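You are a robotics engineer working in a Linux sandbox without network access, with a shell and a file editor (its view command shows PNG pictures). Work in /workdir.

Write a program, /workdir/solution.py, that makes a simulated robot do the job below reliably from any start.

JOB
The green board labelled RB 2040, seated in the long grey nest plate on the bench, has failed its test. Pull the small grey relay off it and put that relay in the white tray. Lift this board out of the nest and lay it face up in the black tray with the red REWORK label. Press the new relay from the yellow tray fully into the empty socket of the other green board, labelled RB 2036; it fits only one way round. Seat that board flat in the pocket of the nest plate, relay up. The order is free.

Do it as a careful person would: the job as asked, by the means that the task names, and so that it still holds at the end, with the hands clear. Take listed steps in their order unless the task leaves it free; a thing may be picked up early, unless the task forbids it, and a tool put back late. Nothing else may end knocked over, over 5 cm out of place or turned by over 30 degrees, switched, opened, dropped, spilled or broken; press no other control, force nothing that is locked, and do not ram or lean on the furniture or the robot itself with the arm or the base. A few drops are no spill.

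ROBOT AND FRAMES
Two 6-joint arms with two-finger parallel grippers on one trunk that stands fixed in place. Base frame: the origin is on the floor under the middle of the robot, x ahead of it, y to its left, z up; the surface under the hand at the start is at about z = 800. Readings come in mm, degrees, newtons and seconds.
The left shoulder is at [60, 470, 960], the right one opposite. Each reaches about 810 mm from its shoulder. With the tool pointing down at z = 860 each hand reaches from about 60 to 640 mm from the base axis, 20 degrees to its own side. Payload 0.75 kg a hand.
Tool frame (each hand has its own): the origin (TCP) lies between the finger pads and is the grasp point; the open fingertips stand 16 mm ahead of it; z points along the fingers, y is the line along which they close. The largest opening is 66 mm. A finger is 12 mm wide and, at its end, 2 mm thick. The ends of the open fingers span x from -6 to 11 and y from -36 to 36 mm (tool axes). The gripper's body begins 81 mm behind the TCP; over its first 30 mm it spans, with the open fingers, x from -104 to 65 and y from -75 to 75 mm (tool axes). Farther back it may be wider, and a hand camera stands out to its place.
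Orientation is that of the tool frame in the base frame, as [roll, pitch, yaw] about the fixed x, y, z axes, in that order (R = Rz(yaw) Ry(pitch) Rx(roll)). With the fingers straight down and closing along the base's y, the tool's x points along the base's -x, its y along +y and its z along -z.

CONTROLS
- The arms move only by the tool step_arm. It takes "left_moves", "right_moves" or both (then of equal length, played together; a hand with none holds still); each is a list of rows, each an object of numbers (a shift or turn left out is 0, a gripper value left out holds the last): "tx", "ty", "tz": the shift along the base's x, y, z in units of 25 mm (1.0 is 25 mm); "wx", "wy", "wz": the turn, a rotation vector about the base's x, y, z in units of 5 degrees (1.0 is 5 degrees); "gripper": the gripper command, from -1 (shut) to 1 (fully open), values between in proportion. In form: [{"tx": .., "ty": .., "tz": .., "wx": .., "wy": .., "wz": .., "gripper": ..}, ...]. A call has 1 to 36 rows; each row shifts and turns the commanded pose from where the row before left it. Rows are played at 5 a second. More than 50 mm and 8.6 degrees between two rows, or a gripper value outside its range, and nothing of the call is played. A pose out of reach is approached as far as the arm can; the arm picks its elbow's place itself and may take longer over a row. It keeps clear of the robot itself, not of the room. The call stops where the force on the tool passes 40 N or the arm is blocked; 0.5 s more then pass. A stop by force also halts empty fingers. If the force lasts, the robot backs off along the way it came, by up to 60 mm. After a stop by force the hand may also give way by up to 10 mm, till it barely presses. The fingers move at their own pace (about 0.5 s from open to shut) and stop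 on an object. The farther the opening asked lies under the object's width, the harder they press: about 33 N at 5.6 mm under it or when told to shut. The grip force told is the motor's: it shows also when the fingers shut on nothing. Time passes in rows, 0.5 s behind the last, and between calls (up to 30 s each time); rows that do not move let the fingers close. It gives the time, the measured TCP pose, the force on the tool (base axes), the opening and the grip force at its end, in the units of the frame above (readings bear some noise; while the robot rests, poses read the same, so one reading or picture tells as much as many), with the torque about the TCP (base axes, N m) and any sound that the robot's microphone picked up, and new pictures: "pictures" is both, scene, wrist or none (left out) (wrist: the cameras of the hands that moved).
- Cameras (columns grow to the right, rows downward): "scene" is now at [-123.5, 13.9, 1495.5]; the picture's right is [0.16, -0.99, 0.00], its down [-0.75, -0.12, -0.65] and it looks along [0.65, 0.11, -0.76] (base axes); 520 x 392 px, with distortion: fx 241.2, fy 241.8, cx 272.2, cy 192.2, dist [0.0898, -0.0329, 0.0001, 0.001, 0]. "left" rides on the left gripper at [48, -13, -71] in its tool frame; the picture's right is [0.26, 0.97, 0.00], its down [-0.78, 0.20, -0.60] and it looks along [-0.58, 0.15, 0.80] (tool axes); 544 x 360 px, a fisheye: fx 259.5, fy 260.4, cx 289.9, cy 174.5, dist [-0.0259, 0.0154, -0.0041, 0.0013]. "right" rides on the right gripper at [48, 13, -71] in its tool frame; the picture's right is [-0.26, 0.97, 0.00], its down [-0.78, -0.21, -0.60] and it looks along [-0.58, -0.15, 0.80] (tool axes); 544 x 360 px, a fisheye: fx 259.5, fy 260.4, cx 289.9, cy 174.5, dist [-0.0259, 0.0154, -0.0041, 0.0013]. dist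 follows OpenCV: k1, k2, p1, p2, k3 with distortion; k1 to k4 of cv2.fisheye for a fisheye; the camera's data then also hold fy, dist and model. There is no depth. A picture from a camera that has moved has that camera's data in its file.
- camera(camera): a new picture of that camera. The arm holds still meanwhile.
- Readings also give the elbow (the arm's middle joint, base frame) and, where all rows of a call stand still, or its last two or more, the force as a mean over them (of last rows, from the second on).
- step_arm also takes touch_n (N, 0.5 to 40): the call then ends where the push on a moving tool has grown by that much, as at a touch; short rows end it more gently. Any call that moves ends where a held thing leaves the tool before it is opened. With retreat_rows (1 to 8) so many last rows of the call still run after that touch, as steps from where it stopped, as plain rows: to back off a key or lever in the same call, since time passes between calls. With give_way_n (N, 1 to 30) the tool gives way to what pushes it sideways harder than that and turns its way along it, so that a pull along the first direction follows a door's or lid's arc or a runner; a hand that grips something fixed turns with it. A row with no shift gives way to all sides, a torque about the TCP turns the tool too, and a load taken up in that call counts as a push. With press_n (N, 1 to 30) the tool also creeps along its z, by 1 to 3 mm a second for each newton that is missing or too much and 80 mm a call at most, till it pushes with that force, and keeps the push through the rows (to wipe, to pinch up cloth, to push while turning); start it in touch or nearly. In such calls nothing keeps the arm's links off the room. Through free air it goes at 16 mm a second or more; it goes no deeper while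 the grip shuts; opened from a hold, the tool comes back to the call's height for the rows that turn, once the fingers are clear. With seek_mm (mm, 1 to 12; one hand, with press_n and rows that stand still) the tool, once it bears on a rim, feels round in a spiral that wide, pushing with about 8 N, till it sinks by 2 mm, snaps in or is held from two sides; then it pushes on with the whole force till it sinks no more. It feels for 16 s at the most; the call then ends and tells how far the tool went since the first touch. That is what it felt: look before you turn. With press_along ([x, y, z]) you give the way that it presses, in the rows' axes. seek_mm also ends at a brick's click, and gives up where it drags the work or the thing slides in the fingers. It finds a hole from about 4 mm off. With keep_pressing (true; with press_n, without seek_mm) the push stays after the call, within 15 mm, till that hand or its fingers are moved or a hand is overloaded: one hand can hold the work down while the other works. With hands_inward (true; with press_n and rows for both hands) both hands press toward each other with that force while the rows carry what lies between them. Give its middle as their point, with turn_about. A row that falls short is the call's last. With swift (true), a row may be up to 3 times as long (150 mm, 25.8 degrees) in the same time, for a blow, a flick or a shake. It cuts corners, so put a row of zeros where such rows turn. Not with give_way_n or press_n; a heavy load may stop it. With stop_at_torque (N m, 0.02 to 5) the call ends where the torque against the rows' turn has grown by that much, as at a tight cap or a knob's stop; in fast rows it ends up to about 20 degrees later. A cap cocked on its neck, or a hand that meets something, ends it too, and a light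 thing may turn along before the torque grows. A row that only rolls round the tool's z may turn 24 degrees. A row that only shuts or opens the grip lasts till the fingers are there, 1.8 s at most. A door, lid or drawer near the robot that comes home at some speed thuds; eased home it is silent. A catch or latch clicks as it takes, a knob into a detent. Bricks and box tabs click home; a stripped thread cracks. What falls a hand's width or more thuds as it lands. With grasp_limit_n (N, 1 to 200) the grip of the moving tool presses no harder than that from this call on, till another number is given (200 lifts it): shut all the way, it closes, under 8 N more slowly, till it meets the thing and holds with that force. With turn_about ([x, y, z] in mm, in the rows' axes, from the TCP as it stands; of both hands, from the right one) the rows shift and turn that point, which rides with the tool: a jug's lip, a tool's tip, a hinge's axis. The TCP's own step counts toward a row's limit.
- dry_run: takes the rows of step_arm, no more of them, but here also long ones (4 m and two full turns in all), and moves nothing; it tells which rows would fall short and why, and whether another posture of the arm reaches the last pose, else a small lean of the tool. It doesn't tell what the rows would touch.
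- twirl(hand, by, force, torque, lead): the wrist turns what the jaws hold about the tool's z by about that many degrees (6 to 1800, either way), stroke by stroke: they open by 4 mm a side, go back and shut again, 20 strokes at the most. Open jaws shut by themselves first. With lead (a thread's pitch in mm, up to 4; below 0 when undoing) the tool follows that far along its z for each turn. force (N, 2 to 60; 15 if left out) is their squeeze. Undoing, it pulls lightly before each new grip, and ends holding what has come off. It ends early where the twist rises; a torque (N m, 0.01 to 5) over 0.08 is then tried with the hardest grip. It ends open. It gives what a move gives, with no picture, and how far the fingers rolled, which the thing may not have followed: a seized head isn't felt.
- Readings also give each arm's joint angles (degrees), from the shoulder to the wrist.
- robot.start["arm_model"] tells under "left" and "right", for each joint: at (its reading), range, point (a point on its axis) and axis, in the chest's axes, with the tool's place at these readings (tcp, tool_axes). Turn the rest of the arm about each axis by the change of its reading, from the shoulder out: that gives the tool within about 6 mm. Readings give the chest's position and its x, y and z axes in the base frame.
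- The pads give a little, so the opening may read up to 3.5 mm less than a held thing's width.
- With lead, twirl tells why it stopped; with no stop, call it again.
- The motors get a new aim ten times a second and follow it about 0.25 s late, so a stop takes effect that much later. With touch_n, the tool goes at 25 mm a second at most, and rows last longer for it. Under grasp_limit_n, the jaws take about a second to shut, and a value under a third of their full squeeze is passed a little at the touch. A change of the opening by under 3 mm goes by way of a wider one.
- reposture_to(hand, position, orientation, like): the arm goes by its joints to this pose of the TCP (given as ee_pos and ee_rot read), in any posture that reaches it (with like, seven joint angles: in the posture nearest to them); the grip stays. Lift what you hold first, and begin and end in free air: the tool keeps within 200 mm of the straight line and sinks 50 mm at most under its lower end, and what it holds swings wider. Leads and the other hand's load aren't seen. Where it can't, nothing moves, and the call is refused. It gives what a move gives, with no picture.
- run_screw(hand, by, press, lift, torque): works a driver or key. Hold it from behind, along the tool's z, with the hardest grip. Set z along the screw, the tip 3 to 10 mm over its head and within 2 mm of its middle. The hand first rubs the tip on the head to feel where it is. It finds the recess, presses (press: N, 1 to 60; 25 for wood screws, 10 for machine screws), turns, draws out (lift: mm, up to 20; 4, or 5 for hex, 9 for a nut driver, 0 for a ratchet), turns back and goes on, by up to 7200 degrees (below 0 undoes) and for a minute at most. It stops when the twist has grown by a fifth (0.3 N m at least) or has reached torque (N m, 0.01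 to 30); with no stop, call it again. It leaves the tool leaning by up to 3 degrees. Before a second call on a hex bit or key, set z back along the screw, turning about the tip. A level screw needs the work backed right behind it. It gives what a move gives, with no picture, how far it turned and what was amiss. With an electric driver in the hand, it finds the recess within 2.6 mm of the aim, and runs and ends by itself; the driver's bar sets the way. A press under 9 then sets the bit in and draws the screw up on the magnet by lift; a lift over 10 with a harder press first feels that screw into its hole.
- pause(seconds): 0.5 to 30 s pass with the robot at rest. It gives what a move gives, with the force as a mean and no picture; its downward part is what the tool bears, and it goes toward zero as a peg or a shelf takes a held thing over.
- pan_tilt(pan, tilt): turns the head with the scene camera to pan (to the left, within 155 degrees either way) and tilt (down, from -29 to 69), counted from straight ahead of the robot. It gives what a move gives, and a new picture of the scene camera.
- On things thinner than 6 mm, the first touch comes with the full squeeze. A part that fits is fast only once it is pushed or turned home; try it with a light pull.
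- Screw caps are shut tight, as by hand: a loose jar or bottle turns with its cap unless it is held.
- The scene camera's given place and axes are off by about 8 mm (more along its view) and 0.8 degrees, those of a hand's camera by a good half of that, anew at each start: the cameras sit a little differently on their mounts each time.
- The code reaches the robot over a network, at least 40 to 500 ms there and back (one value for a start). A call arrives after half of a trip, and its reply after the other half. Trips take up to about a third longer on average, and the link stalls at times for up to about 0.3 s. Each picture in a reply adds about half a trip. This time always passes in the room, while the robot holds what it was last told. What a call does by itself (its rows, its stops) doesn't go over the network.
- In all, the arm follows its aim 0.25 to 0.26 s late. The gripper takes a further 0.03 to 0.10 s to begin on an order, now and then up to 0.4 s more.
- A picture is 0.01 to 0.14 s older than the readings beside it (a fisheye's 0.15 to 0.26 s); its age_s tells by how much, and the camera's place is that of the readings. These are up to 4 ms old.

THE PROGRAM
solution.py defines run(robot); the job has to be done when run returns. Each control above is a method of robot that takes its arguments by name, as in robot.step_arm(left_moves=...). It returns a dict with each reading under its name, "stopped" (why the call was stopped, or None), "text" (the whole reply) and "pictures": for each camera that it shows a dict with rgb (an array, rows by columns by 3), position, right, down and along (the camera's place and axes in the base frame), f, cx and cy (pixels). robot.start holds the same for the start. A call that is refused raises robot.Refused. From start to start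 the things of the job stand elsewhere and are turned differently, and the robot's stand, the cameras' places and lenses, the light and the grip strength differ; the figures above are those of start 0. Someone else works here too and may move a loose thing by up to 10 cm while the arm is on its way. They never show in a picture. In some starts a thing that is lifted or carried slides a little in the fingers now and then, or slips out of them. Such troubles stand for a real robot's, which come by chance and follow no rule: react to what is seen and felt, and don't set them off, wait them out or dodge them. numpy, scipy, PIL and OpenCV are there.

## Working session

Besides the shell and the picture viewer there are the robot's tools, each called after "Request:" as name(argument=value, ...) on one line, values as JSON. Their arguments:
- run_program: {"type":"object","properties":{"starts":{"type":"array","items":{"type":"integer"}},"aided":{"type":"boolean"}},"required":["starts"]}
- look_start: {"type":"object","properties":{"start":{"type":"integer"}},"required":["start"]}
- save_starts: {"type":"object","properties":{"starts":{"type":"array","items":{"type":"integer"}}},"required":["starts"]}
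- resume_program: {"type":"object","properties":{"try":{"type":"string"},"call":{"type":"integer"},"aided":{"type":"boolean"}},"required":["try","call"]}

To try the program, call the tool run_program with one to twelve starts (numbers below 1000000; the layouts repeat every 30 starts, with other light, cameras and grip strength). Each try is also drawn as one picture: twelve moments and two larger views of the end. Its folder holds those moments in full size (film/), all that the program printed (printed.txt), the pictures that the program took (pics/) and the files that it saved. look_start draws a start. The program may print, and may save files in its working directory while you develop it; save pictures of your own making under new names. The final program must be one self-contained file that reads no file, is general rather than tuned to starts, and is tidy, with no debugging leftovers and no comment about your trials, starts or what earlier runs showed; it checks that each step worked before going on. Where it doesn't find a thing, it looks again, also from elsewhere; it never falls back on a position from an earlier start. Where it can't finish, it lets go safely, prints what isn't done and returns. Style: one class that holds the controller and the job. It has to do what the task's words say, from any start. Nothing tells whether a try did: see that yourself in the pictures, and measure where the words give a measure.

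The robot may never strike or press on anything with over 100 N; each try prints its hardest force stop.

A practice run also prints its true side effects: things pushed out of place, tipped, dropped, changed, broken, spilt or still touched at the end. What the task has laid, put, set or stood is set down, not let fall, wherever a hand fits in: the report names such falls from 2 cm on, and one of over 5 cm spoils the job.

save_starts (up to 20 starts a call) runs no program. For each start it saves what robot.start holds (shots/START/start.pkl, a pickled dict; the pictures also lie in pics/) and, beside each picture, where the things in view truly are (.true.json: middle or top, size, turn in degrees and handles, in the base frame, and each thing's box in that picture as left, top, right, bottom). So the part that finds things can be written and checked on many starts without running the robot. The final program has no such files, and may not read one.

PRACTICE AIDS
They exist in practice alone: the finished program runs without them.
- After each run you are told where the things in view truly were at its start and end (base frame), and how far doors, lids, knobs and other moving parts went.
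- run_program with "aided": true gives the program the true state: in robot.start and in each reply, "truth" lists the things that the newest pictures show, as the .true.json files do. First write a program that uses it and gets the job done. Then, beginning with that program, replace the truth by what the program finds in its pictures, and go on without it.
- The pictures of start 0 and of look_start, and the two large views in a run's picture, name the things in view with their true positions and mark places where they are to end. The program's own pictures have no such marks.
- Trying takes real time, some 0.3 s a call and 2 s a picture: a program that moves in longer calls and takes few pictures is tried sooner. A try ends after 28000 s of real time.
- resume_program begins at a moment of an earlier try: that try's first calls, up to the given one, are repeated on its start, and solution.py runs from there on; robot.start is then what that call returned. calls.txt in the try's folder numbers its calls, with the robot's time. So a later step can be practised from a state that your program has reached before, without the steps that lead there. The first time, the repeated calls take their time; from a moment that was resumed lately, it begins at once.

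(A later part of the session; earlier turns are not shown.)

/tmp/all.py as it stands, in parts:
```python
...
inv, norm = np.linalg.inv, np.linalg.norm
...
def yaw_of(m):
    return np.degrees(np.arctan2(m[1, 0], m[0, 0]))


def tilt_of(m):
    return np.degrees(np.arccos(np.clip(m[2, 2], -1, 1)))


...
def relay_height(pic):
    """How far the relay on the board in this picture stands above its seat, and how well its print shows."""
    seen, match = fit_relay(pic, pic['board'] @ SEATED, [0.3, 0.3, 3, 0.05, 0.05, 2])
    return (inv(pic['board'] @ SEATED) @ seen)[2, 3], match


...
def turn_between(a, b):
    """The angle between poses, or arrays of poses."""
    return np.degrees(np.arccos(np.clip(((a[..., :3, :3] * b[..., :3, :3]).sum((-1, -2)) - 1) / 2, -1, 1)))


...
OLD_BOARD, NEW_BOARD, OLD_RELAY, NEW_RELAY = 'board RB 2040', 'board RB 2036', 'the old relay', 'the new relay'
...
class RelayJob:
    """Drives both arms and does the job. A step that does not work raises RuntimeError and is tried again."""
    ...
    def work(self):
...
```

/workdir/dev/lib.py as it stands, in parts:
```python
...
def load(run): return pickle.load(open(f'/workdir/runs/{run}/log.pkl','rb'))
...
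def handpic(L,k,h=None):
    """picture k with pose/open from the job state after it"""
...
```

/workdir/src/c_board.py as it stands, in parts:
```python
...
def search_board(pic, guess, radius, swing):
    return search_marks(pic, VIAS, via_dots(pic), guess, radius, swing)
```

View /workdir/view/a.png

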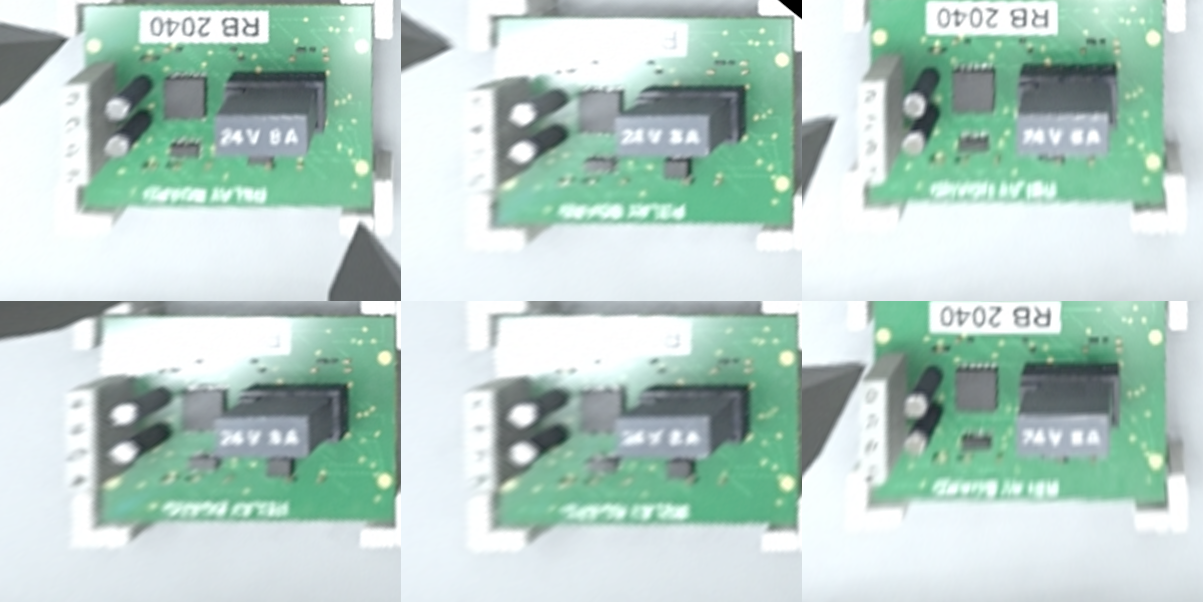

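```bash
cd /workdir/dev; cat > t95.py <<'E'
from lib import *
L=load('033_start95')
for k in (7,9,11,15,17,19):
    c=handpic(L,k,'left');st=c.pop('st');st0=pickle.loads(L[k]['state'])
    for rad,sw in ((8,5),(40,180)):
        c['board'],cnt=search_board(c,inv(c['pose'])@st0['place'][OLD_BOARD],rad,sw)
        B=c['pose']@c['board']
        print(k,rad,cnt,np.round(B[:3,3],1),'%.1f %.1f'%(yaw_of(B),tilt_of(B)),np.round(relay_height(c),2))
E
python t95.py; sed -n '/^def search_board/,$p' ../src/c_board.py;  sed -n '/^def search_marks/,/^def search_board/p' ../src/c_board.py
```

```text
7 8 5 [547.6   5.  805.1] 93.2 3.5 [-0.25  0.73]
7 40 24 [540.   12.9 797.1] 88.0 4.2 [0.17 0.97]
9 8 24 [538.2  10.7 791.3] 85.1 4.6 [0.12 0.97]
9 40 22 [538.5  10.4 790.8] 85.1 4.6 [0.32 0.97]
11 8 6 [551.8   0.9 788.9] 86.5 2.7 [-3.55 -0.1 ]
11 40 26 [546.7   3.4 804. ] 89.8 0.8 [0.13 0.97]
15 8 23 [545.1   4.8 800. ] 90.0 1.4 [0.06 0.97]
15 40 23 [545.1   4.8 800. ] 90.0 1.4 [0.07 0.97]
17 8 19 [547.8   6.1 800.1] 90.3 1.8 [-0.07  0.96]
17 40 19 [547.8   6.1 800.1] 90.3 1.8 [-0.07  0.96]
19 8 24 [546.9   2.8 805.9] 90.6 0.4 [0.2  0.97]
19 40 24 [546.9   2.8 805.9] 90.6 0.4 [0.2  0.97]
def search_board(pic, guess, radius, swing):
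    return search_marks(pic, VIAS, via_dots(pic), guess, radius, swing)


def search_marks(pic, marks, dots, guess, radius, swing, tolerance=0.5, enough=22):
    """Looks for a flat pattern of marks within radius and swing of a guessed pose in the camera's frame."""
    spots = on_plane(pic, inv(guess), dots, marks[0, 2])
    spots = spots[norm(spots, axis=1) < radius + 62]
    best = guess, 0
    if len(spots) < 8:
        return best
    cell, guesses = 1.25, [(np.inf, 0, 0, 0, 0)]
    cells = int(2 * radius / cell) + 1
    eye = inv(guess)[:3, 3] - (0, 0, marks[0, 2])
    for yaw, scale in grid(np.arange(-swing, swing + 0.1, 2.5), np.arange(0.88, 1.13, 0.04)):
        votes = (spots[:, None] - scale * apply(spin(z=yaw), marks)[None, :, :2]).reshape(-1, 2)
        votes = ((votes[abs(votes).max(1) < radius] + radius) / cell).astype(int)
        tally = np.bincount(votes[:, 0] * cells + votes[:, 1], minlength=cells * cells).reshape(cells, cells)
        tally = tally[1:, 1:] + tally[:-1, 1:] + tally[1:, :-1] + tally[:-1, :-1]
        place = (np.array(np.unravel_index(tally.argmax(), tally.shape)) + 1) * cell - radius
        guesses.append((tally.max(), *(eye + (np.r_[place, 0] - eye) / scale), yaw))
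    for _, x, y, z, yaw in sorted(guesses, reverse=True)[:25]:
        seen, count = fit_marks(pic, marks, dots, guess @ flat(x, y, z, yaw), tolerance)
        if count > best[1]:
            best = seen, count
        if count >= enough:
            break
    return best


def search_board(pic, guess, radius, swing):
```

```bash
cd /workdir/dev; cat > replay.py <<'E'
from lib import *
import lib
class End(BaseException): pass
class Replay:
    class Refused(Exception): pass
    def __init__(s,L,last): s.L=L;s.k=0;s.start=L[0];s.last=last
    def __getattr__(s,name):
        def g(**kw):
            s.k+=1
            if s.k>s.last: raise End()
            if s.L[s.k]['fn']!=name: print('diverged at',s.k);raise End()
            return s.L[s.k]
        return g
if __name__=='__main__':
    L=load('033_start95');r=Replay(L,12);j=RelayJob(r)
    rh=lib.relay_height
    def spy(pic):
        o=rh(pic);print(r.k,o,np.round((pic['pose']@pic['board'])[:3,3],1));return o
    lib.relay_height=spy
    try: j.work()
    except End: pass
E
python replay.py; sed -n 1,75p ../src/c_relay.py | cut -c1-130 | grep -v "^    '"; sed -n '/^def solve/,/^$/p' ../src/a_geom.py
```

```text
11 (np.float64(-2.125186090038625), np.float64(0.9699394880547708)) [551.9   6.  811.2]
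11 (np.float64(-3.6061508688258357), np.float64(0.8850029606633277)) [532.3  13.5 799.8]
11 (np.float64(0.1319196446130917), np.float64(0.9748290941153511)) [544.8   9.9 798.5]
Trouble: the board in the nest shows no relay
# ---------------------------------------------------------------- the relays
# Relay frame: origin in the middle of the top, x along the print. The notch for the socket's key is at -x.

RELAY_HALF = np.array([14.0, 6.0])
RELAY_HIGH = 12.0
SEATED = shift(18, 4, 13.88)          # a relay that is fully home, in its board's frame
PRINT = (                             # the strokes of "24 V 8 A"
    ((-11.35, 1.15), (-10.85, 1.6), (-10.05, 1.75), (-9.3, 1.5), (-9.2, 0.85), (-9.6, 0.2), (-11.35, -1.4),
     (-9, -1.45)),
    ((-6.35, -1.55), (-6.35, 1.75), (-6.7, 1.7), (-8.3, -0.65), (-5.5, -0.65)),
    ((-3.4, 1.8), (-2.15, -1.5), (-1.85, -1.5), (-0.55, 1.8)),
    ((4.45, 0.2), (3.6, 0.55), (3.5, 1.3), (4.45, 1.7), (5.4, 1.3), (5.3, 0.55), (4.45, 0.2), (3.45, -0.3),
     (3.45, -1.05), (4.45, -1.5), (5.5, -1.05), (5.5, -0.3), (4.45, 0.2)),
    ((7.85, -1.55), (9.1, 1.75), (9.5, 1.75), (10.85, -1.55)), ((8.3, -0.5), (10.3, -0.5)))


def print_canvas(sigma):
    """A picture of the print, 20 pixels to the millimetre, under a blur of sigma millimetres."""
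    canvas = np.zeros((320, 640), np.float32)
    strokes = [np.round(20 * np.add(stroke, (16, 8))).astype(np.int32) for stroke in PRINT]
    cv2.polylines(canvas, strokes, False, 1.0, 15)
    return blur(canvas, 20 * sigma)


def print_at(canvas, points):
    return sample(canvas, 20 * (points[..., :2] + (16, 8)))


def fit_relay(pic, seen, spread):
    """Refines a relay's pose in the camera's frame on its print; gives the pose and the correlation.

    spread tells how far each shift and turn, in the relay's own axes, may be off."""
    points = grid(np.arange(-12.6, 12.3, 0.35), np.arange(-3.4, 3.7, 0.35), [0])
    shown = sample(pic['open'], project(pic, apply(seen, points))) > 0.99
    if shown.mean() < 0.6:
        return seen, 0.0
    points, start = points[shown], seen
    x, y = points[:, 0], points[:, 1]
    shading = np.linalg.qr(np.c_[x ** 0, x, x * x, x ** 3, y, x * y])[0]

    def contrast(values):
        values = values - shading @ (shading.T @ values)
        return values / (values.std() + 1e-6)

    for sigma in (1.5, 0.6):
        grey = blur(grey_of(pic), sigma).astype(float)
        wanted = contrast(print_at(print_canvas(np.hypot(sigma, 0.9) * norm(seen[:3, 3]) / pic['f']), points))

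        def misses(v):
            pixels = project(pic, apply(seen @ from_vector(v), points))
            return contrast(ndimage.map_coordinates(grey, pixels.T[::-1], order=1, mode='nearest')) - wanted

        def prior(v):
            return to_vector(inv(start) @ seen @ from_vector(v)) / spread

        seen = seen @ from_vector(solve(misses, 6, 0.7, prior, 6))
    return seen, 1 - (misses(np.zeros(6)) ** 2).mean() / 2


def search_relays(pic, guess, radius, turns, count):
    """Relays within radius of a guessed pose in the camera's frame, and turned from it in one of these ways.

    Gives pose and correlation of the count likeliest."""
    cell, eye = 0.5, inv(guess)[:3, 3]
    across = np.arange(-radius - 16, radius + 16.1, cell)
    view = sample(grey_of(pic), project(pic, apply(guess, grid(across, across, [0])))).reshape(len(across), -1)
    view = blur(view, 0.8) - blur(view, 3.0)
    patch = grid(np.arange(-16, 16.1, cell), np.arange(-16, 16.1, cell), [0]).reshape(65, 65, 3)
    canvas, guesses = print_canvas(0.9 * norm(eye) / pic['f']), []
    for turn, scale in product(turns, (0.96, 1.0, 1.04)):
        origin, points = apply(inv(turn), eye), apply(inv(turn), patch / scale)
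        if origin[2] < 0.3 * norm(eye):
            continue
        points = origin + (points - origin) * origin[2] / np.maximum(origin[2] - points[..., 2:], 1)
        window = (abs(points[..., :2]) < (12.7, 3.8)).all(-1).astype(np.float32)
def solve(residuals, size, scale=None, prior=None, rounds=4):
    """Gauss-Newton from zero; residuals beyond scale count less, the prior's count in full."""
    x = np.zeros(size)
```

```bash
cd /workdir/dev; sed -n '/^def via_dots/,/^def search_marks/p' ../src/c_board.py; cat > t95.py <<'E'
from replay import *
for run in sys.argv[1:]:
    L=load(run);r=Replay(L,12);j=RelayJob(r);sb=j.see_board
    def spy(hand,name,pic):
        g=inv(pic['pose'])@j.place[name];o=sb(hand,name,pic)
        if o:
            b=pic['board'];out=['%.1f'%turn_between(g,b),'h%.1f'%relay_height(pic)[0]];q=dict(pic)
            for _ in range(3):
                q['board'],c=search_board(pic,q['board'],8,5);out+=['|',c,'%.1f'%turn_between(b,q['board']),'h%.1f'%relay_height(q)[0]]
            print(run,r.k,*out)
        return o
    j.see_board=spy
    try: j.work()
    except End: pass
E
python t95.py 033_start95 033_start93 033_start84 033_start86
```

```text
def via_dots(pic):
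    """Pixels of the small bright spots that lie on green."""
    rgb = pic['rgb'].astype(np.float32)
    light = np.log(rgb[..., 0] + 0.5 * rgb[..., 1] + 20)
    r = blur(light, 1.0) - blur(light, 2.0)
    green = cv2.dilate(cv2.morphologyEx(green_mask(pic), cv2.MORPH_CLOSE, np.ones((31, 31))), np.ones((9, 9)))
    return round_peaks(r, (r > 0.012) & (green > 0) & (pic['open'] > 0))


def green_mask(pic):
    red, green, blue = np.moveaxis(blur(pic['rgb'].astype(np.float32), 1.5), -1, 0)
    return (green - np.maximum(red, 0.92 * blue) > 0.07 * (green + 25)).astype(np.uint8)


def lacks_green(pic, seen):
    """Whether the picture shows hardly any green where a board at this pose in the camera's frame would be."""
    pixels = project(pic, apply(seen, 0.9 * BOARD_AREA))
    shown = sample(pic['open'], pixels)
    return sample(green_mask(pic), pixels) @ shown < 0.15 * shown.sum()


def fit_marks(pic, marks, dots, seen, tolerance):
    """Refines the pose, in the camera's frame, of a pattern of marks that show as dots; gives it and how many agree."""
    tree, start = cKDTree(dots), seen
    for reach in np.array([2.5, 2.5, 2, 1, 0.4]) + tolerance:
        distance, nearest = tree.query(project(pic, apply(seen, marks)))
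        near, spots = marks[distance < reach], dots[nearest[distance < reach]]
        if len(near) < 6:
            return start, 0
        seen = seen @ from_vector(solve(
            lambda v: (project(pic, apply(seen @ from_vector(v), near)) - spots).ravel(), 6, reach / 5,
            lambda v: to_vector(inv(start) @ seen @ from_vector(v)) / [10, 10, 10, 3, 3, 5], 3))
    distance, nearest = tree.query(project(pic, apply(seen, marks)))
    return seen, len(set(nearest[distance < tolerance]))


def search_marks(pic, marks, dots, guess, radius, swing, tolerance=0.5, enough=22):
033_start95 7 7.0 h-2.1 | 25 4.9 h0.1 | 25 4.9 h0.1 | 25 4.9 h0.1
033_start95 9 3.9 h-3.6 | 15 4.6 h-1.3 | 24 6.9 h0.1 | 24 6.9 h0.2
033_start95 11 5.2 h0.1 | 26 0.0 h0.1 | 26 0.0 h0.1 | 26 0.0 h0.1
Trouble: the board in the nest shows no relay
033_start93 7 5.6 h3.7 | 25 3.9 h0.1 | 25 3.9 h0.1 | 25 3.9 h0.1
033_start93 9 3.6 h0.1 | 22 0.0 h0.1 | 22 0.0 h0.1 | 22 0.0 h0.1
033_start93 11 0.4 h0.1 | 25 0.0 h0.1 | 25 0.0 h0.1 | 25 0.0 h0.1
033_start84 7 1.8 h0.2 | 28 0.0 h0.2 | 28 0.0 h0.2 | 28 0.0 h0.2
033_start84 9 0.4 h0.2 | 29 0.0 h0.2 | 29 0.0 h0.2 | 29 0.0 h0.2
033_start84 11 0.6 h0.2 | 36 0.0 h0.2 | 36 0.0 h0.2 | 36 0.0 h0.2
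033_start86 7 10.7 h-0.1 | 30 0.0 h-0.1 | 30 0.0 h-0.1 | 30 0.0 h-0.1
033_start86 9 1.1 h0.2 | 26 0.0 h0.2 | 26 0.0 h0.2 | 26 0.0 h0.2
033_start86 11 0.3 h-0.1 | 22 0.0 h-0.1 | 22 0.0 h-0.1 | 22 0.0 h-0.1
```

```bash
cd /workdir && ls && wc -l src/* && cat build.sh && cat src/c_board.py src/n_look.py
```

```text
__pycache__
build.sh
crop.py
dev
mont.py
mounts.py
old
pics
runs
shots
solution.py
src
start0
tab.py
view
  183 src/a_geom.py
   65 src/b_fingers.py
   92 src/c_board.py
   66 src/c_nest.py
  104 src/c_relay.py
   66 src/c_scene.py
  104 src/d_arm.py
   77 src/e_grips.py
  208 src/m_ctrl.py
  252 src/n_look.py
  185 src/o_plan.py
  325 src/p_job.py
    4 src/z_run.py
 1731 total
#!/bin/sh
cd /workdir
if [ "$1" = final ]; then cat src/[a-z]_*.py > solution.py; else cat src/[a-y]_*.py dev/logwrap.py > solution.py; fi
python -c "import solution"
# ---------------------------------------------------------------- the boards
# Board frame: origin in the middle of the upper face, x toward the socket's end, y toward the label.

BOARD_HALF = np.array([50.0, 35.0])
BOARD_THICK = 1.6
VIAS = np.pad([
    (27.26, 30.39), (39.83, 30.88), (35.89, 27.11), (38.22, 26.56), (42.91, 26.89), (23.77, 22.95),
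    (-31.77, 20.38), (-6.02, 18.82), (9.10, 17.47), (-8.43, 14.69), (42.41, 3.57), (40.42, 1.93), (37.88, 1.42),
    (44.07, -4.96), (39.28, -7.29), (38.85, -13.77), (42.61, -15.67), (44.16, -27.22), (34.04, -5.53),
    (6.51, -7.06), (1.42, -6.90), (-0.34, -3.92), (-3.75, -3.60), (-3.16, -11.34), (-5.06, -14.09),
    (-5.12, -16.25), (1.62, -15.53), (-0.76, -24.49), (-33.06, -29.88), (-37.15, -22.69), (-32.35, -13.73),
    (-27.18, -11.39), (-26.63, 0.32), (-20.65, -15.38), (25.28, -18.38), (-27.10, 19.09), (-21.43, 13.19),
    (-31.87, -10.08), (43.85, -18.89)], ((0, 0), (0, 1)))


def round_peaks(r, where):
    """Pixels of the round peaks of the image r."""
    j, i = np.nonzero((r == cv2.dilate(r, np.ones((3, 3)))) & where)
    dx, dy = (r[j, i + 1] - r[j, i - 1]) / 2, (r[j + 1, i] - r[j - 1, i]) / 2
    xx, yy = r[j, i + 1] + r[j, i - 1] - 2 * r[j, i], r[j + 1, i] + r[j - 1, i] - 2 * r[j, i]
    xy = (r[j + 1, i + 1] + r[j - 1, i - 1] - r[j + 1, i - 1] - r[j - 1, i + 1]) / 4
    det = np.maximum(xx * yy - xy * xy, 1e-12)
    dots = np.c_[i - (yy * dx - xy * dy) / det, j - (xx * dy - xy * dx) / det]
    return dots[det > 0.15 * (xx + yy) ** 2]


def via_dots(pic):
    """Pixels of the small bright spots that lie on green."""
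    rgb = pic['rgb'].astype(np.float32)
    light = np.log(rgb[..., 0] + 0.5 * rgb[..., 1] + 20)
    r = blur(light, 1.0) - blur(light, 2.0)
    green = cv2.dilate(cv2.morphologyEx(green_mask(pic), cv2.MORPH_CLOSE, np.ones((31, 31))), np.ones((9, 9)))
    return round_peaks(r, (r > 0.012) & (green > 0) & (pic['open'] > 0))


def green_mask(pic):
    red, green, blue = np.moveaxis(blur(pic['rgb'].astype(np.float32), 1.5), -1, 0)
    return (green - np.maximum(red, 0.92 * blue) > 0.07 * (green + 25)).astype(np.uint8)


def lacks_green(pic, seen):
    """Whether the picture shows hardly any green where a board at this pose in the camera's frame would be."""
    pixels = project(pic, apply(seen, 0.9 * BOARD_AREA))
    shown = sample(pic['open'], pixels)
    return sample(green_mask(pic), pixels) @ shown < 0.15 * shown.sum()


def fit_marks(pic, marks, dots, seen, tolerance):
    """Refines the pose, in the camera's frame, of a pattern of marks that show as dots; gives it and how many agree."""
    tree, start = cKDTree(dots), seen
    for reach in np.array([2.5, 2.5, 2, 1, 0.4]) + tolerance:
        distance, nearest = tree.query(project(pic, apply(seen, marks)))
        near, spots = marks[distance < reach], dots[nearest[distance < reach]]
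        if len(near) < 6:
            return start, 0
        seen = seen @ from_vector(solve(
            lambda v: (project(pic, apply(seen @ from_vector(v), near)) - spots).ravel(), 6, reach / 5,
            lambda v: to_vector(inv(start) @ seen @ from_vector(v)) / [10, 10, 10, 3, 3, 5], 3))
    distance, nearest = tree.query(project(pic, apply(seen, marks)))
    return seen, len(set(nearest[distance < tolerance]))


def search_marks(pic, marks, dots, guess, radius, swing, tolerance=0.5, enough=22):
    """Looks for a flat pattern of marks within radius and swing of a guessed pose in the camera's frame."""
    spots = on_plane(pic, inv(guess), dots, marks[0, 2])
    spots = spots[norm(spots, axis=1) < radius + 62]
    best = guess, 0
    if len(spots) < 8:
        return best
    cell, guesses = 1.25, [(np.inf, 0, 0, 0, 0)]
    cells = int(2 * radius / cell) + 1
    eye = inv(guess)[:3, 3] - (0, 0, marks[0, 2])
    for yaw, scale in grid(np.arange(-swing, swing + 0.1, 2.5), np.arange(0.88, 1.13, 0.04)):
        votes = (spots[:, None] - scale * apply(spin(z=yaw), marks)[None, :, :2]).reshape(-1, 2)
        votes = ((votes[abs(votes).max(1) < radius] + radius) / cell).astype(int)
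        tally = np.bincount(votes[:, 0] * cells + votes[:, 1], minlength=cells * cells).reshape(cells, cells)
        tally = tally[1:, 1:] + tally[:-1, 1:] + tally[1:, :-1] + tally[:-1, :-1]
        place = (np.array(np.unravel_index(tally.argmax(), tally.shape)) + 1) * cell - radius
        guesses.append((tally.max(), *(eye + (np.r_[place, 0] - eye) / scale), yaw))
    for _, x, y, z, yaw in sorted(guesses, reverse=True)[:25]:
        seen, count = fit_marks(pic, marks, dots, guess @ flat(x, y, z, yaw), tolerance)
        if count > best[1]:
            best = seen, count
        if count >= enough:
            break
    return best


def search_board(pic, guess, radius, swing):
    return search_marks(pic, VIAS, via_dots(pic), guess, radius, swing)


    # ------------------------------------------------------------ looking with the head

    def head_picture(self):
        """A picture of the head's camera, with the arms and their loads masked."""
        pic = dict(self.robot.camera(camera='scene')['pictures']['scene'])
        pic['pose'] = shift(*-self.skew) @ given_pose(pic)
        pic['open'] = np.ones(pic['rgb'].shape[:2], np.float32)
        for hand in HANDS:
            chain, tool, balls = self.chain[hand], self.tool(hand), hand_balls(hand)
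            joints = chain['shoulder'], self.now[hand + '_elbow'], apply(tool, (0, 0, -chain['hand']))
            parts = list(zip(ball_places(tool, balls), balls[:, 3] + 15))
            parts += [(point, 50) for a, b in zip(joints, joints[1:]) for point in np.linspace(a, b, 9)]
            if hand in self.held and self.held[hand]['name'] in BOARDS:
                parts += [(point, 12) for point in apply(tool @ self.held[hand]['pose'], BOARD_AREA)]
            for point, radius in parts:
                seen = apply(inv(pic['pose']), point)
                centre = tuple(np.round(project(pic, seen)).astype(int).tolist())
                cv2.circle(pic['open'], centre, int(pic['f'] * radius / max(seen[2], 100)) + 1, 0, -1)
        pic['colours'] = colour_maps(pic)
        return pic

    def head_views(self):
        """Pictures of the bench, first as the head stands and then from other angles."""
        yield self.head_picture()
        for pan in (5, 35, -30, 10):
            self.robot.pan_tilt(pan=pan, tilt=52)
            yield self.head_picture()

    def survey(self):
        """Finds the trays and both boards. The nest lies behind the trays, so its board is the farther one."""
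        for pic in self.head_views():
            found = {colour: best_outlines(*outline_scores(pic, colour)) for colour in OUTLINES}
            if all(found[colour] and found[colour][0][1] > 0.52 for colour in TRAYS) and len(found['green']) > 1:
                break
        else:
            raise RuntimeError('the three trays and the two boards are not all in view')
        self.place.update({colour: found[colour][0][0] for colour in TRAYS})
        loose, nested = sorted((place for place, _ in found['green'][:2]), key=lambda place: place[0, 3])
        self.place[NEW_BOARD] = shift(z=BOARD_THICK) @ loose
        eye = pic['pose'][:3, 3] - nested[:3, 3]
        guess = self.place[OLD_BOARD] = self.place['nest'] = shift(*eye * (NESTED - BENCH) / eye[2]) @ nested
        self.locate(OLD_BOARD)
        if OLD_BOARD not in self.plugged:
            raise RuntimeError('the board in the nest shows no relay')
        change = np.r_[(self.place[OLD_BOARD] - guess)[:2, 3], 0]
        self.skew = self.skew - change
        for name in (*TRAYS, NEW_BOARD):
            self.place[name] = shift(*change) @ self.place[name]
        self.place['nest'] = self.place[OLD_BOARD]
        self.place[NEW_RELAY] = self.resting(NEW_RELAY, self.place['yellow'])

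    def has_moved(self, name, scores, yaws):
        """Tells from the scores of its outline whether a tray or a board has moved, and notes where to."""
        before, others = self.place[name], [self.place[other] for other in BOARDS if other != name and name in BOARDS]
        radius = np.inf if name in self.missing else 140
        nearby = [(place, score) for place, score in best_outlines(scores, yaws)
                  if apart(place, before) < radius and all(apart(place, other) > 50 for other in others)]
        stayed = at_places(ndimage.maximum_filter(scores, 17 if name in BOARDS else 7), before[None, :3, 3])[0]
        if not nearby or nearby[0][1] < max(0.45, stayed + 0.08):
            return False
        yaw = yaw_of(before) + wrap(yaw_of(nearby[0][0]) - yaw_of(before), 180)
        change = flat(*nearby[0][0][:2, 3], before[2, 3], yaw) @ inv(before)
        contents = [thing for thing in (*BOARDS, OLD_RELAY, NEW_RELAY)
                    if name in TRAYS and thing in self.place and self.in_tray(name, self.place[thing])]
        for thing in [name] + contents:
            self.place[thing] = change @ self.place[thing]
            self.forget(thing)
        return True

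    def look_over(self):
        """Notes the new places of trays and boards that have been moved; tells whether there are any."""
        pic = self.head_picture()
        self.bare = np.where(top_view(pic, pic['open'], 0) > 0.99, top_view(pic, pic['colours']['bare'], 0), self.bare)
        scores = {colour: outline_scores(pic, colour) for colour in OUTLINES}
        return any([self.has_moved(name, *scores[name if name in TRAYS else 'green'])
                    for name in (*TRAYS, *BOARDS) if not self.holder_of(name)])

    def forget(self, name):
        """Notes that a thing has to be looked at anew."""
        self.finished.discard(name)
        for hand in HANDS:
            self.first_seen.pop((hand, name), None)

    # ------------------------------------------------------------ looking with the hands

    def picture(self, hand):
        """A picture of the hand's camera, with the camera's true pose and the part not hidden by the fingers."""
        pic = dict(self.robot.camera(camera=hand)['pictures'][hand])
        camera = given_pose(pic)
        self.given[hand].append(inv(self.reading(hand)) @ camera)
        self.read[hand] = camera @ inv(mean_pose(self.given[hand]))
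        if hand in self.mount:
            pic['open'] = open_view(pic, self.mount[hand], self.gap(hand))
            pic['pose'] = self.tool(hand) @ self.mount[hand]
        return pic

    def find_mount(self, hand):
        """Measures how the camera sits to the fingers; that needs something bright behind them."""
        pic = self.picture(hand)
        mount, share = fit_mount([(pic, self.gap(hand))], mean_pose(self.given[hand]))
        if share > 0.75:
            self.mount[hand] = mount
        return share > 0.75

    def viewpoints(self, hand, place):
        """Takes the hand to one good view of a thing's top after another, each unlike those before."""
        point = place[:3, 3]
        self.park(OTHER[hand])
        for yaw, x in ((0, 0), (-50, 40), (50, 40), (0, 80)):
            if hand not in self.mount:
                self.travel(hand, shift(x, 0, -x) @ PARKED[hand] @ spin(z=yaw), WIDE)
                self.find_mount(hand)
        if hand not in self.mount:
            raise RuntimeError(f'the {hand} camera does not show the fingers clearly')
        choices = grid(np.arange(0, 360, 20), (-42, -28, -14, 0, 15), (0, 30, 60, 90), (50, 90))
        views = np.array([flat(*point, yaw) @ hand_at((-back, 0, max(high, CRUISE - point[2])), 0, lean)
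                          for yaw, lean, back, high in choices])
        cameras = views @ self.mount[hand]
        sight = point - cameras[:, :3, 3]
        distance = norm(sight, axis=1)
        aside = np.degrees(np.arccos((sight * cameras[:, :3, 2]).sum(1) / distance))
        slant = np.degrees(np.arccos(-sight @ place[:3, 2] / distance))
        cost = self.strain(hand, views, self.obstacles())
        cost += excess(aside, 18) + excess(slant - 35, 12) + excess(distance - 150, 30)
        for _ in range(7):
            if np.isinf(cost.min()):
                return
            view = views[np.argmin(cost + turn_between(views, self.tool(hand)) / 100)]
            cost += 4 * np.exp(-(turn_between(views, view) / 35) ** 2) + 20 * (turn_between(views, view) < 1)
            self.travel(hand, view, WIDE)
            yield

    def inspect(self, hand, name, count=1):
        """Goes and looks at a thing till it has seen it count times, and the arm is calibrated."""
        pics = []
        for _ in self.viewpoints(hand, self.place[name]):
            pic = self.picture(hand)
            if self.see(hand, name, pic):
                pics.append(pic)
            if len(pics) >= count and (name not in BOARDS or self.calibrated(hand)):
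                break
        if not pics:
            self.missing.add(name)
            raise RuntimeError(f'{name} is not to be seen near {np.round(self.place[name][:2, 3])}')
        self.missing.discard(name)
        return pics

    def examine(self, hand, board):
        """Looks at a board from three sides and notes whether its relay is home; gives the pictures."""
        pics, relay = self.inspect(hand, board, 3), RELAY_OF[board]
        heights = [height for height, match in map(relay_height, pics) if match > 0.8]
        if heights and -2 < np.median(heights) < HIGHEST_SEAT[board]:
            self.plugged.add(board)
            self.place.pop(relay, None)
        elif board in self.plugged:
            self.plugged.remove(board)
            self.place[relay] = self.place[board] @ SEATED
            self.forget(relay)
        return pics

    def locate(self, name):
        """Makes sure that a thing has been seen since it last may have moved."""
        if not self.holder_of(name) and not any((hand, name) in self.first_seen for hand in HANDS):
            look_at = self.examine if name in BOARDS else self.inspect
            look_at(self.nearest_hand(self.place[name]), name)

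    def see(self, hand, name, pic=None):
        """Measures where a lying thing is; tells whether it is in view."""
        finder = self.see_board if name in BOARDS else self.see_nest if name == 'nest' else self.see_relay
        return finder(hand, name, pic or self.picture(hand))

    def see_nest(self, hand, name, pic):
        guess = inv(pic['pose']) @ self.place[name]
        seen = fit_guides(pic, guess, 6, 3)
        if seen is None and 'board' not in pic:
            seen = fit_guides(pic, search_marks(pic, PROBES, probe_dots(pic), guess, 120, 40, 1.5, 34)[0], 9, 3)
        if seen is not None:
            pic['nest'], self.place[name] = seen, levelled(pic['pose'] @ seen)
        return seen is not None

    def see_board(self, hand, name, pic):
        other = self.place[BOARDS[name == OLD_BOARD]]
        leaning = [self.resting(name, self.place[name]) @ shift(z=10) @ lean for lean in leans(15)]
        searches = [(self.place[name], *reach) for reach in ((8, 5), (40, 180), (120, 180))]
        for guess, radius, swing in searches + [(guess, 60, 60) for guess in leaning]:
            seen, count = search_board(pic, inv(pic['pose']) @ guess, radius, swing)
            board = pic['pose'] @ seen
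            if count >= (11 if radius < 10 else 14) and apart(board, other) > 50:
                break
        else:
            return False
        pic['board'], rest, trusted = seen, self.resting(name, board), self.calibrated(hand)
        level = tilt_of(board) < 3 and abs(board[2, 3] - rest[2, 3]) < 8 if trusted else tilt_of(self.place[name]) < 3
        first = self.first_seen.get((hand, name))
        if not first or apart(board, self.place[name]) > (6 if trusted else 25):
            first = dict(group=len(self.given[hand]), about=rest if level or trusted else self.place[name])
        if level or not trusted:
            self.sightings[hand].append(dict(first, spread=1 if count > 17 else 2, angles=self.motor_angles(hand),
                                             board=self.mount[hand] @ seen))
            self.calibrate(hand)
            board = self.tool(hand) @ self.mount[hand] @ seen
        self.place[name], self.first_seen[hand, name] = levelled(board) if level else board, first
        return True

    def see_relay(self, hand, name, pic):
        """Looks for the relay's print nearby, then farther off. One that fell may lean or lie on a side or end."""
        others = [self.place[board] @ SEATED for board in self.plugged]
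        others += [self.place[other] for other in RELAY_OF.values() if other != name and other in self.place]

        def search(about, radius, tips):
            found = []
            for tip in tips:
                turns = [spin(z=yaw) @ tip for yaw in range(0, 360, 5)]
                found += search_relays(pic, inv(pic['pose']) @ levelled(about), radius, turns, 3 + radius // 10)
            found = [(seen, match) for seen, match in found
                     if match > 0.86 and all(apart(pic['pose'] @ seen, other) > 12 for other in others)]
            return max(found, key=lambda fit: fit[1] - 0.2 * body_light(pic, fit[0]), default=None)

        guess, upright, tipped = self.place[name], [pose()], leans(90)
        tiles = [(shift(*corner) @ guess, 32, tipped) for corner in grid((0, 60, -60), (0, 60, -60), [-3])]
        for about, radius, tips in [(guess, 12, upright + tipped), (guess, 110, upright)] + tiles:
            fit = search(about, radius, tips)
            if fit and radius > 12:
                fit = search(pic['pose'] @ fit[0], 4, upright + tipped)
            if fit:
                relay = pic['pose'] @ fit_lean(pic, *fit, (1, 1))[0]
                self.place[name] = levelled(relay) if tilt_of(relay) < 11 else relay
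                self.first_seen[hand, name] = dict(about=self.place[name])
                return True
        return False

    def see_load(self, hand):
        """Measures how the held thing lies in the fingers; gives the picture."""
        pic, load = self.picture(hand), self.held[hand]
        guess = inv(self.mount[hand]) @ load['pose']
        if load['name'] in BOARDS:
            for lean in [pose()] + leans(10) + leans(22):
                seen, count = search_board(pic, guess @ SEATED @ lean @ inv(SEATED), 10, 7.5)
                if count >= 10:
                    load['pose'], pic['board'] = self.mount[hand] @ seen, seen
                    break
        else:
            axis, best = load['pose'][1, :3], (guess, 0.8)          # a relay may pivot between the pads
            for pivot in (0, 10, -10, 20, -20, 30, -30):
                turns = [spin(z=yaw) @ spin(*pivot * axis) for yaw in range(-10, 11, 5)]
                fits = [fit_lean(pic, *fit, axis[:2]) for fit in search_relays(pic, guess, 8, turns, 2)]
                best = max([best] + fits, key=lambda fit: fit[1])
                if best[1] > 0.93:
                    break
            load['pose'] = self.mount[hand] @ best[0]
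        return pic
```

```bash
cd /workdir && cat src/p_job.py
```

```text
    # ------------------------------------------------------------ handling things

    def reach_down(self, hand, goal):
        """Comes down to the goal. A move misses alike each time, so a large miss is allowed for in another go."""
        aim = goal
        for tolerance in (1.6, 1.6, np.inf):
            self.move(hand, aim, 3, free=False)
            miss = self.tips(hand) - apply(goal, TIP)
            if abs(miss).max() < tolerance:
                return
            aim = shift(*np.clip(-0.7 * miss, -3, 3)) @ aim
            self.move(hand, shift(z=13) @ aim, 4, free=False)

    def pick(self, hand, name, grip):
        """Comes down on a thing, looking as it goes, and grips it."""
        width = 2 * abs(grip[:2, 1]) @ self.grips(name)[1]
        planned = self.place[name]
        self.park(OTHER[hand])
        for height in (45, 13):
            goal = shift(z=height) @ self.place[name] @ grip
            if height > 30:
                self.travel(hand, goal, width + 16)
            else:
                self.move(hand, goal, 10)
            if not self.see(hand, name) and tilt_of(planned) < 20:
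                raise RuntimeError(f'{name} does not show under the {hand} hand')
            if apart(planned, self.place[name]) > 20 or turn_between(planned, self.place[name]) > 25:
                raise RuntimeError(f'{name} is no longer where it was')
        self.forget(name)
        for rise in (0, 1.5, 3):
            self.reach_down(hand, shift(z=rise) @ self.place[name] @ grip)
            in_hand = inv(self.tool(hand)) @ self.place[name]
            self.set_fingers(hand, 0)
            if -2.2 < self.gap(hand) - width < 0.6:
                self.held[hand] = dict(name=name, pose=in_hand, width=width)
                return
            self.set_fingers(hand, width + 16)
            self.move(hand, shift(z=13) @ self.tool(hand), 4, free=False)
        raise RuntimeError(f'the {hand} hand did not get hold of {name}')

    def load_pose(self, hand):
        return self.tool(hand) @ self.held[hand]['pose']

    def bring(self, hand, goal, step, **options):
        """Moves the held thing to this pose."""
        self.move(hand, goal @ inv(self.held[hand]['pose']), step, **options)

    def carry(self, hand, goal):
        """Lifts the held thing and takes it to just above the goal."""
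        load = self.held[hand]
        ends = self.carry_way(hand, load['name'], load['pose'], self.load_pose(hand), goal)
        if not ends:
            raise RuntimeError(f'there is no clear way for {load["name"]}')
        self.move(hand, ends[0], 8)
        self.move(hand, ends[1], 20)
        if load['name'] in self.plugged and lacks_green(self.picture(hand), inv(self.mount[hand]) @ load['pose']):
            self.note_unplugged(hand, load['pose'] @ SEATED)
            raise RuntimeError(f'{load["name"]} has come off its board')

    def note_unplugged(self, hand, relay):
        """Notes that a hand that gripped a board by its relay now holds only the relay, at this pose."""
        board = self.held[hand]['name']
        self.plugged.remove(board)
        self.held[hand].update(name=RELAY_OF[board], pose=relay)
        self.forget(board)
        self.forget(RELAY_OF[board])

    def take_over(self, name, spot=None):
        """Brings a thing to above its goal or this spot, by way of the bench if need be; gives hand and goal."""
        for _ in range(10):
            self.locate(name)
            hand, grip, target, final = self.plan_carry(name, self.goals(name) if spot is None else spot[None])
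            if hand not in self.held:
                if (hand, name) not in self.first_seen:
                    self.inspect(hand, name)
                    continue
                if final and name == NEW_BOARD:
                    self.measure_nest(hand, grip)
                    target = self.place['nest']
                self.pick(hand, name, grip)
            self.carry(hand, target)
            if self.look_over():
                if spot is not None:
                    raise RuntimeError('things on the bench have been moved')
            elif final:
                return hand, target
            else:
                self.put_down(hand, target)
        raise RuntimeError(f'{name} does not get nearer to its place')

    def lower(self, hand, goal):
        """Sets the held thing down and tells whether it got there. The arm is soft, so aiming low is gentle."""
        self.see_load(hand)
        self.bring(hand, shift(z=10) @ goal, 8)
        self.bring(hand, shift(z=-4) @ goal, 3, free=False)
        return (self.load_pose(hand) - goal)[2, 3] < 8

    def let_go(self, hand):
        load = self.held.pop(hand)
        self.place[load['name']] = levelled(self.tool(hand) @ load['pose'])
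        self.push(hand, 0.5)
        self.set_fingers(hand, load['width'] + 16)
        self.move(hand, shift(z=20) @ self.tool(hand), 5, free=False)
        self.move(hand, shift(z=30) @ self.tool(hand), 15)

    def put_down(self, hand, goal):
        """Sets the held thing down, lets go, and looks where it has come to lie."""
        name = self.held[hand]['name']
        if not self.lower(hand, goal):
            raise RuntimeError(f'something is in the way of {name}')
        self.let_go(hand)
        if not self.see(hand, name):
            self.inspect(hand, name)

    def fit_into(self, hand, name, seat, offset_of, is_home, clearance):
        """Lowers the held thing onto a seat again and again, allowing for the last miss, till it goes in."""
        lead = np.zeros(2)
        offset_of(hand, self.see_load(hand))
        self.bring(hand, shift(z=17) @ self.place[name] @ seat, 6)
        offset_of(hand, self.see_load(hand))
        for trial in clearance * SEARCH:
            goal = self.place[name] @ shift(*lead + trial) @ seat
            self.bring(hand, shift(z=12) @ goal, 4, free=False)
            self.bring(hand, shift(z=-3) @ goal, 2, free=False)
            offset = offset_of(hand, self.see_load(hand))
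            if is_home(offset):
                return
            lead = np.clip(lead + 0.7 * (trial - offset[:2, 3]), -4, 4)
        raise RuntimeError(f'{self.held[hand]["name"]} does not go in')

    # ------------------------------------------------------------ the old board and its relay

    def hold_board(self, hand, hold):
        """Presses the old board down with shut fingers."""
        offset, room = self.way_in(hand, self.place[OLD_BOARD] @ hold, self.tool(OTHER[hand]))
        if room < 8:
            raise RuntimeError(f'the {hand} hand cannot get past the other')
        self.travel(hand, shift(*offset) @ self.place[OLD_BOARD] @ hold, 30)
        self.way_out[hand] = self.tool(hand)
        self.move(hand, shift(*offset * (0.15, 0.15, 0.35)) @ self.place[OLD_BOARD] @ hold, 12)
        self.see(hand, OLD_BOARD)
        self.move(hand, shift(z=8) @ self.place[OLD_BOARD] @ hold, 5, opening=0)
        self.move(hand, shift(z=-2) @ self.place[OLD_BOARD] @ hold, 2, free=False)
        if self.tips(hand)[2] - self.place[OLD_BOARD][2, 3] > 11:
            raise RuntimeError(f'the {hand} hand does not get down to the old board')
        self.push(hand, 10)

    def release_board(self, hand):
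        out = self.way_out.pop(hand)
        self.push(hand, 0)
        self.move(hand, shift(*(out - self.tool(hand))[:3, 3] * (0.1, 0.1, 0.3)) @ self.tool(hand), 5, free=False)
        self.move(hand, out, 15)

    def pull_relay(self):
        """Lays the old board where both hands get at it; one holds it down and the other pulls the relay off."""
        spot, puller, grip, hold = self.plan_pull()
        if apart(spot, self.place[OLD_BOARD]) > 1 or turn_between(spot, self.place[OLD_BOARD]) > 1:
            self.put_down(*self.take_over(OLD_BOARD, spot))
        holder = OTHER[puller]
        for hand in (holder, puller):
            if (hand, OLD_BOARD) not in self.first_seen:
                self.inspect(hand, OLD_BOARD)
        self.pick(puller, OLD_BOARD, grip)
        self.hold_board(holder, hold)
        start = self.tool(puller)
        for rise in (22, 36):
            self.move(puller, shift(z=rise) @ start, 2.5, free=False)
            if (self.tool(puller) - start)[2, 3] > 14:
                break
        else:
            raise RuntimeError('the old relay does not come out')
        relay = self.held[puller]['pose'] @ SEATED
        if 'board' in self.see_load(puller) and norm((self.held[puller]['pose'] @ SEATED - relay)[:3, 3]) < 8:
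            raise RuntimeError('the old board came up with its relay')
        self.note_unplugged(puller, relay)
        self.release_board(holder)
        self.park(holder)

    def remove_old_relay(self):
        if OLD_BOARD in self.plugged:
            self.locate(OLD_BOARD)
        if OLD_BOARD in self.plugged:
            self.pull_relay()
        self.lay_in_tray(OLD_RELAY, 'white')

    def rework_old_board(self):
        self.lay_in_tray(OLD_BOARD, 'black')

    def lay_in_tray(self, name, colour):
        def lies_well():
            if name in BOARDS:
                return self.in_tray(colour, self.place[name], BOARD_AREA) and tilt_of(self.place[name]) < 4
            return self.in_tray(colour, self.place[name])

        self.locate(name)
        if self.holder_of(name) or not lies_well():
            self.put_down(*self.take_over(name))
        if not lies_well():
            raise RuntimeError(f'{name} does not lie well in the {colour} tray')

    # ------------------------------------------------------------ the new relay and its board

    def relay_offset(self, hand, pic):
        """The held relay's pose relative to its seat on the new board, from one picture of both."""
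        self.forget(NEW_BOARD)
        if not self.see(hand, NEW_BOARD, pic):
            raise RuntimeError('the new board is no longer where it was')
        return inv(self.mount[hand] @ pic['board'] @ SEATED) @ self.held[hand]['pose']

    def press_home(self, hand, offset):
        """Presses the relay down if it has entered the socket, and tells whether it then stands a light pull."""
        if offset[2, 3] > 1.6:
            return False
        self.push(hand, 10)
        self.push(hand, 0)
        self.move(hand, shift(z=8) @ self.tool(hand), 3, free=False)
        return self.relay_offset(hand, self.see_load(hand))[2, 3] < 2.5

    def fit_new_relay(self):
        self.locate(NEW_BOARD)
        if NEW_BOARD in self.plugged:
            return
        hand, seat = self.take_over(NEW_RELAY)
        self.fit_into(hand, NEW_BOARD, SEATED, self.relay_offset, lambda offset: self.press_home(hand, offset), 0.6)
        lifted = max(10, (self.load_pose(hand) - seat)[2, 3])
        self.move(hand, shift(z=-lifted) @ self.tool(hand), 3, free=False)
        self.let_go(hand)
        self.forget(NEW_BOARD)
        self.locate(NEW_BOARD)
        if NEW_BOARD not in self.plugged:
            raise RuntimeError('the new relay is not fully home')

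    def measure_nest(self, hand, grip):
        """Looks at the pocket, last in the posture that will seat the board, as the arm's errors depend on it."""
        self.inspect(hand, 'nest')
        self.travel(hand, shift(z=35) @ self.place['nest'] @ grip, WIDE)
        self.see(hand, 'nest')

    def seat_offset(self, hand, pic):
        """The new board's pose relative to the pocket, which is measured anew if its corners show."""
        self.see(hand, 'nest', pic)
        return inv(self.place['nest']) @ (self.load_pose(hand) if hand in self.held else pic['pose'] @ pic['board'])

    def lies_in_pocket(self, hand):
        pics = self.examine(hand, NEW_BOARD)
        offset = mean_pose([self.seat_offset(hand, pic) for pic in pics])
        return in_pocket(offset) and any('nest' in pic for pic in pics)

    def seat_new_board(self):
        if OLD_BOARD in self.missing or apart(self.place[OLD_BOARD], self.place['nest']) < 100:
            raise RuntimeError('the old board is not known to be out of the nest')
        if self.in_nest(self.place[NEW_BOARD]) and self.lies_in_pocket(self.nearest_hand(self.place['nest'])):
            return
        hand, _ = self.take_over(NEW_BOARD)
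        leeway = (shift(z=-0.15 * trial) for trial in range(len(SEARCH)))      # a held board may hide the guides
        self.fit_into(hand, 'nest', pose(), self.seat_offset, lambda offset: in_pocket(next(leeway) @ offset), 1.5)
        self.let_go(hand)
        if not self.lies_in_pocket(hand):
            raise RuntimeError('the new board does not lie flat in the nest')

    # ------------------------------------------------------------ the whole job

    def attempt(self, action, *arguments):
        """Tells whether the action worked. If it did not, everything is to be looked at anew."""
        try:
            action(*arguments)
            return True
        except (RuntimeError, self.robot.Refused, ValueError, LookupError) as trouble:
            print('Trouble:', trouble)
            self.first_seen.clear()
            self.shunned += [self.tool(hand) for hand in HANDS]
            return False

    def set_aside(self, hand):
        """Lays the held thing back if it is still over where it lay flat, and else on a bare spot nearby."""
        load, here = self.held[hand], self.load_pose(hand)
        name = load['name']
        former = [self.resting(name, self.place[name])] if name in self.place and tilt_of(self.place[name]) < 4 else []
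        if not former or apart(former[0], here) > 15:
            spots = np.reshape([*self.free_spots(name), *former], (-1, 4, 4))
            cost = self.carry_costs(hand, name, inv(load['pose'])[None], here[None], spots).ravel()
            if np.isfinite(cost).any():
                self.carry(hand, spots[np.argmin(cost + norm(spots[:, :3, 3] - here[:3, 3], axis=1) / 100)])
        self.lower(hand, self.resting(name, self.load_pose(hand)))

    def clear_hands(self):
        """Sets down what the hands hold, and takes them away."""
        for hand in sorted(HANDS, key=lambda hand: hand not in self.way_out):
            if hand in self.way_out:
                self.attempt(self.release_board, hand)
            for action in (self.set_aside, self.let_go):
                if hand in self.held:
                    self.attempt(action, hand)
            self.attempt(self.park, hand)

    def next_step(self, tries):
        """The thing to deal with next. A board waits for its relay, but a stuck step lets the others clear the way."""
        def turn(name):
            return tries[name] // 2 + 2 * (name in BOARDS and RELAY_OF[name] not in self.finished)

        return min((name for name in tries if name not in self.finished and tries[name] < 8), key=turn, default=None)

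    def work(self):
        steps = {OLD_RELAY: (self.remove_old_relay, 'putting the old relay in the white tray'),
                 OLD_BOARD: (self.rework_old_board, 'laying board RB 2040 in the black tray'),
                 NEW_RELAY: (self.fit_new_relay, 'pressing the new relay into board RB 2036'),
                 NEW_BOARD: (self.seat_new_board, 'seating board RB 2036 in the nest')}
        tries = dict.fromkeys(steps, 0)
        for _ in range(3):
            self.clear_hands()
            surveyed = self.attempt(self.survey)
            if surveyed:
                break
        while surveyed:
            self.clear_hands()
            self.attempt(self.look_over)
            name = self.next_step(tries)
            if name is None:
                break
            tries[name] += 1
            if self.attempt(steps[name][0]):
                self.finished.add(name)
        self.clear_hands()
        for name, (_, what) in steps.items():
            print('Done:' if name in self.finished else 'Not done:', what)
```

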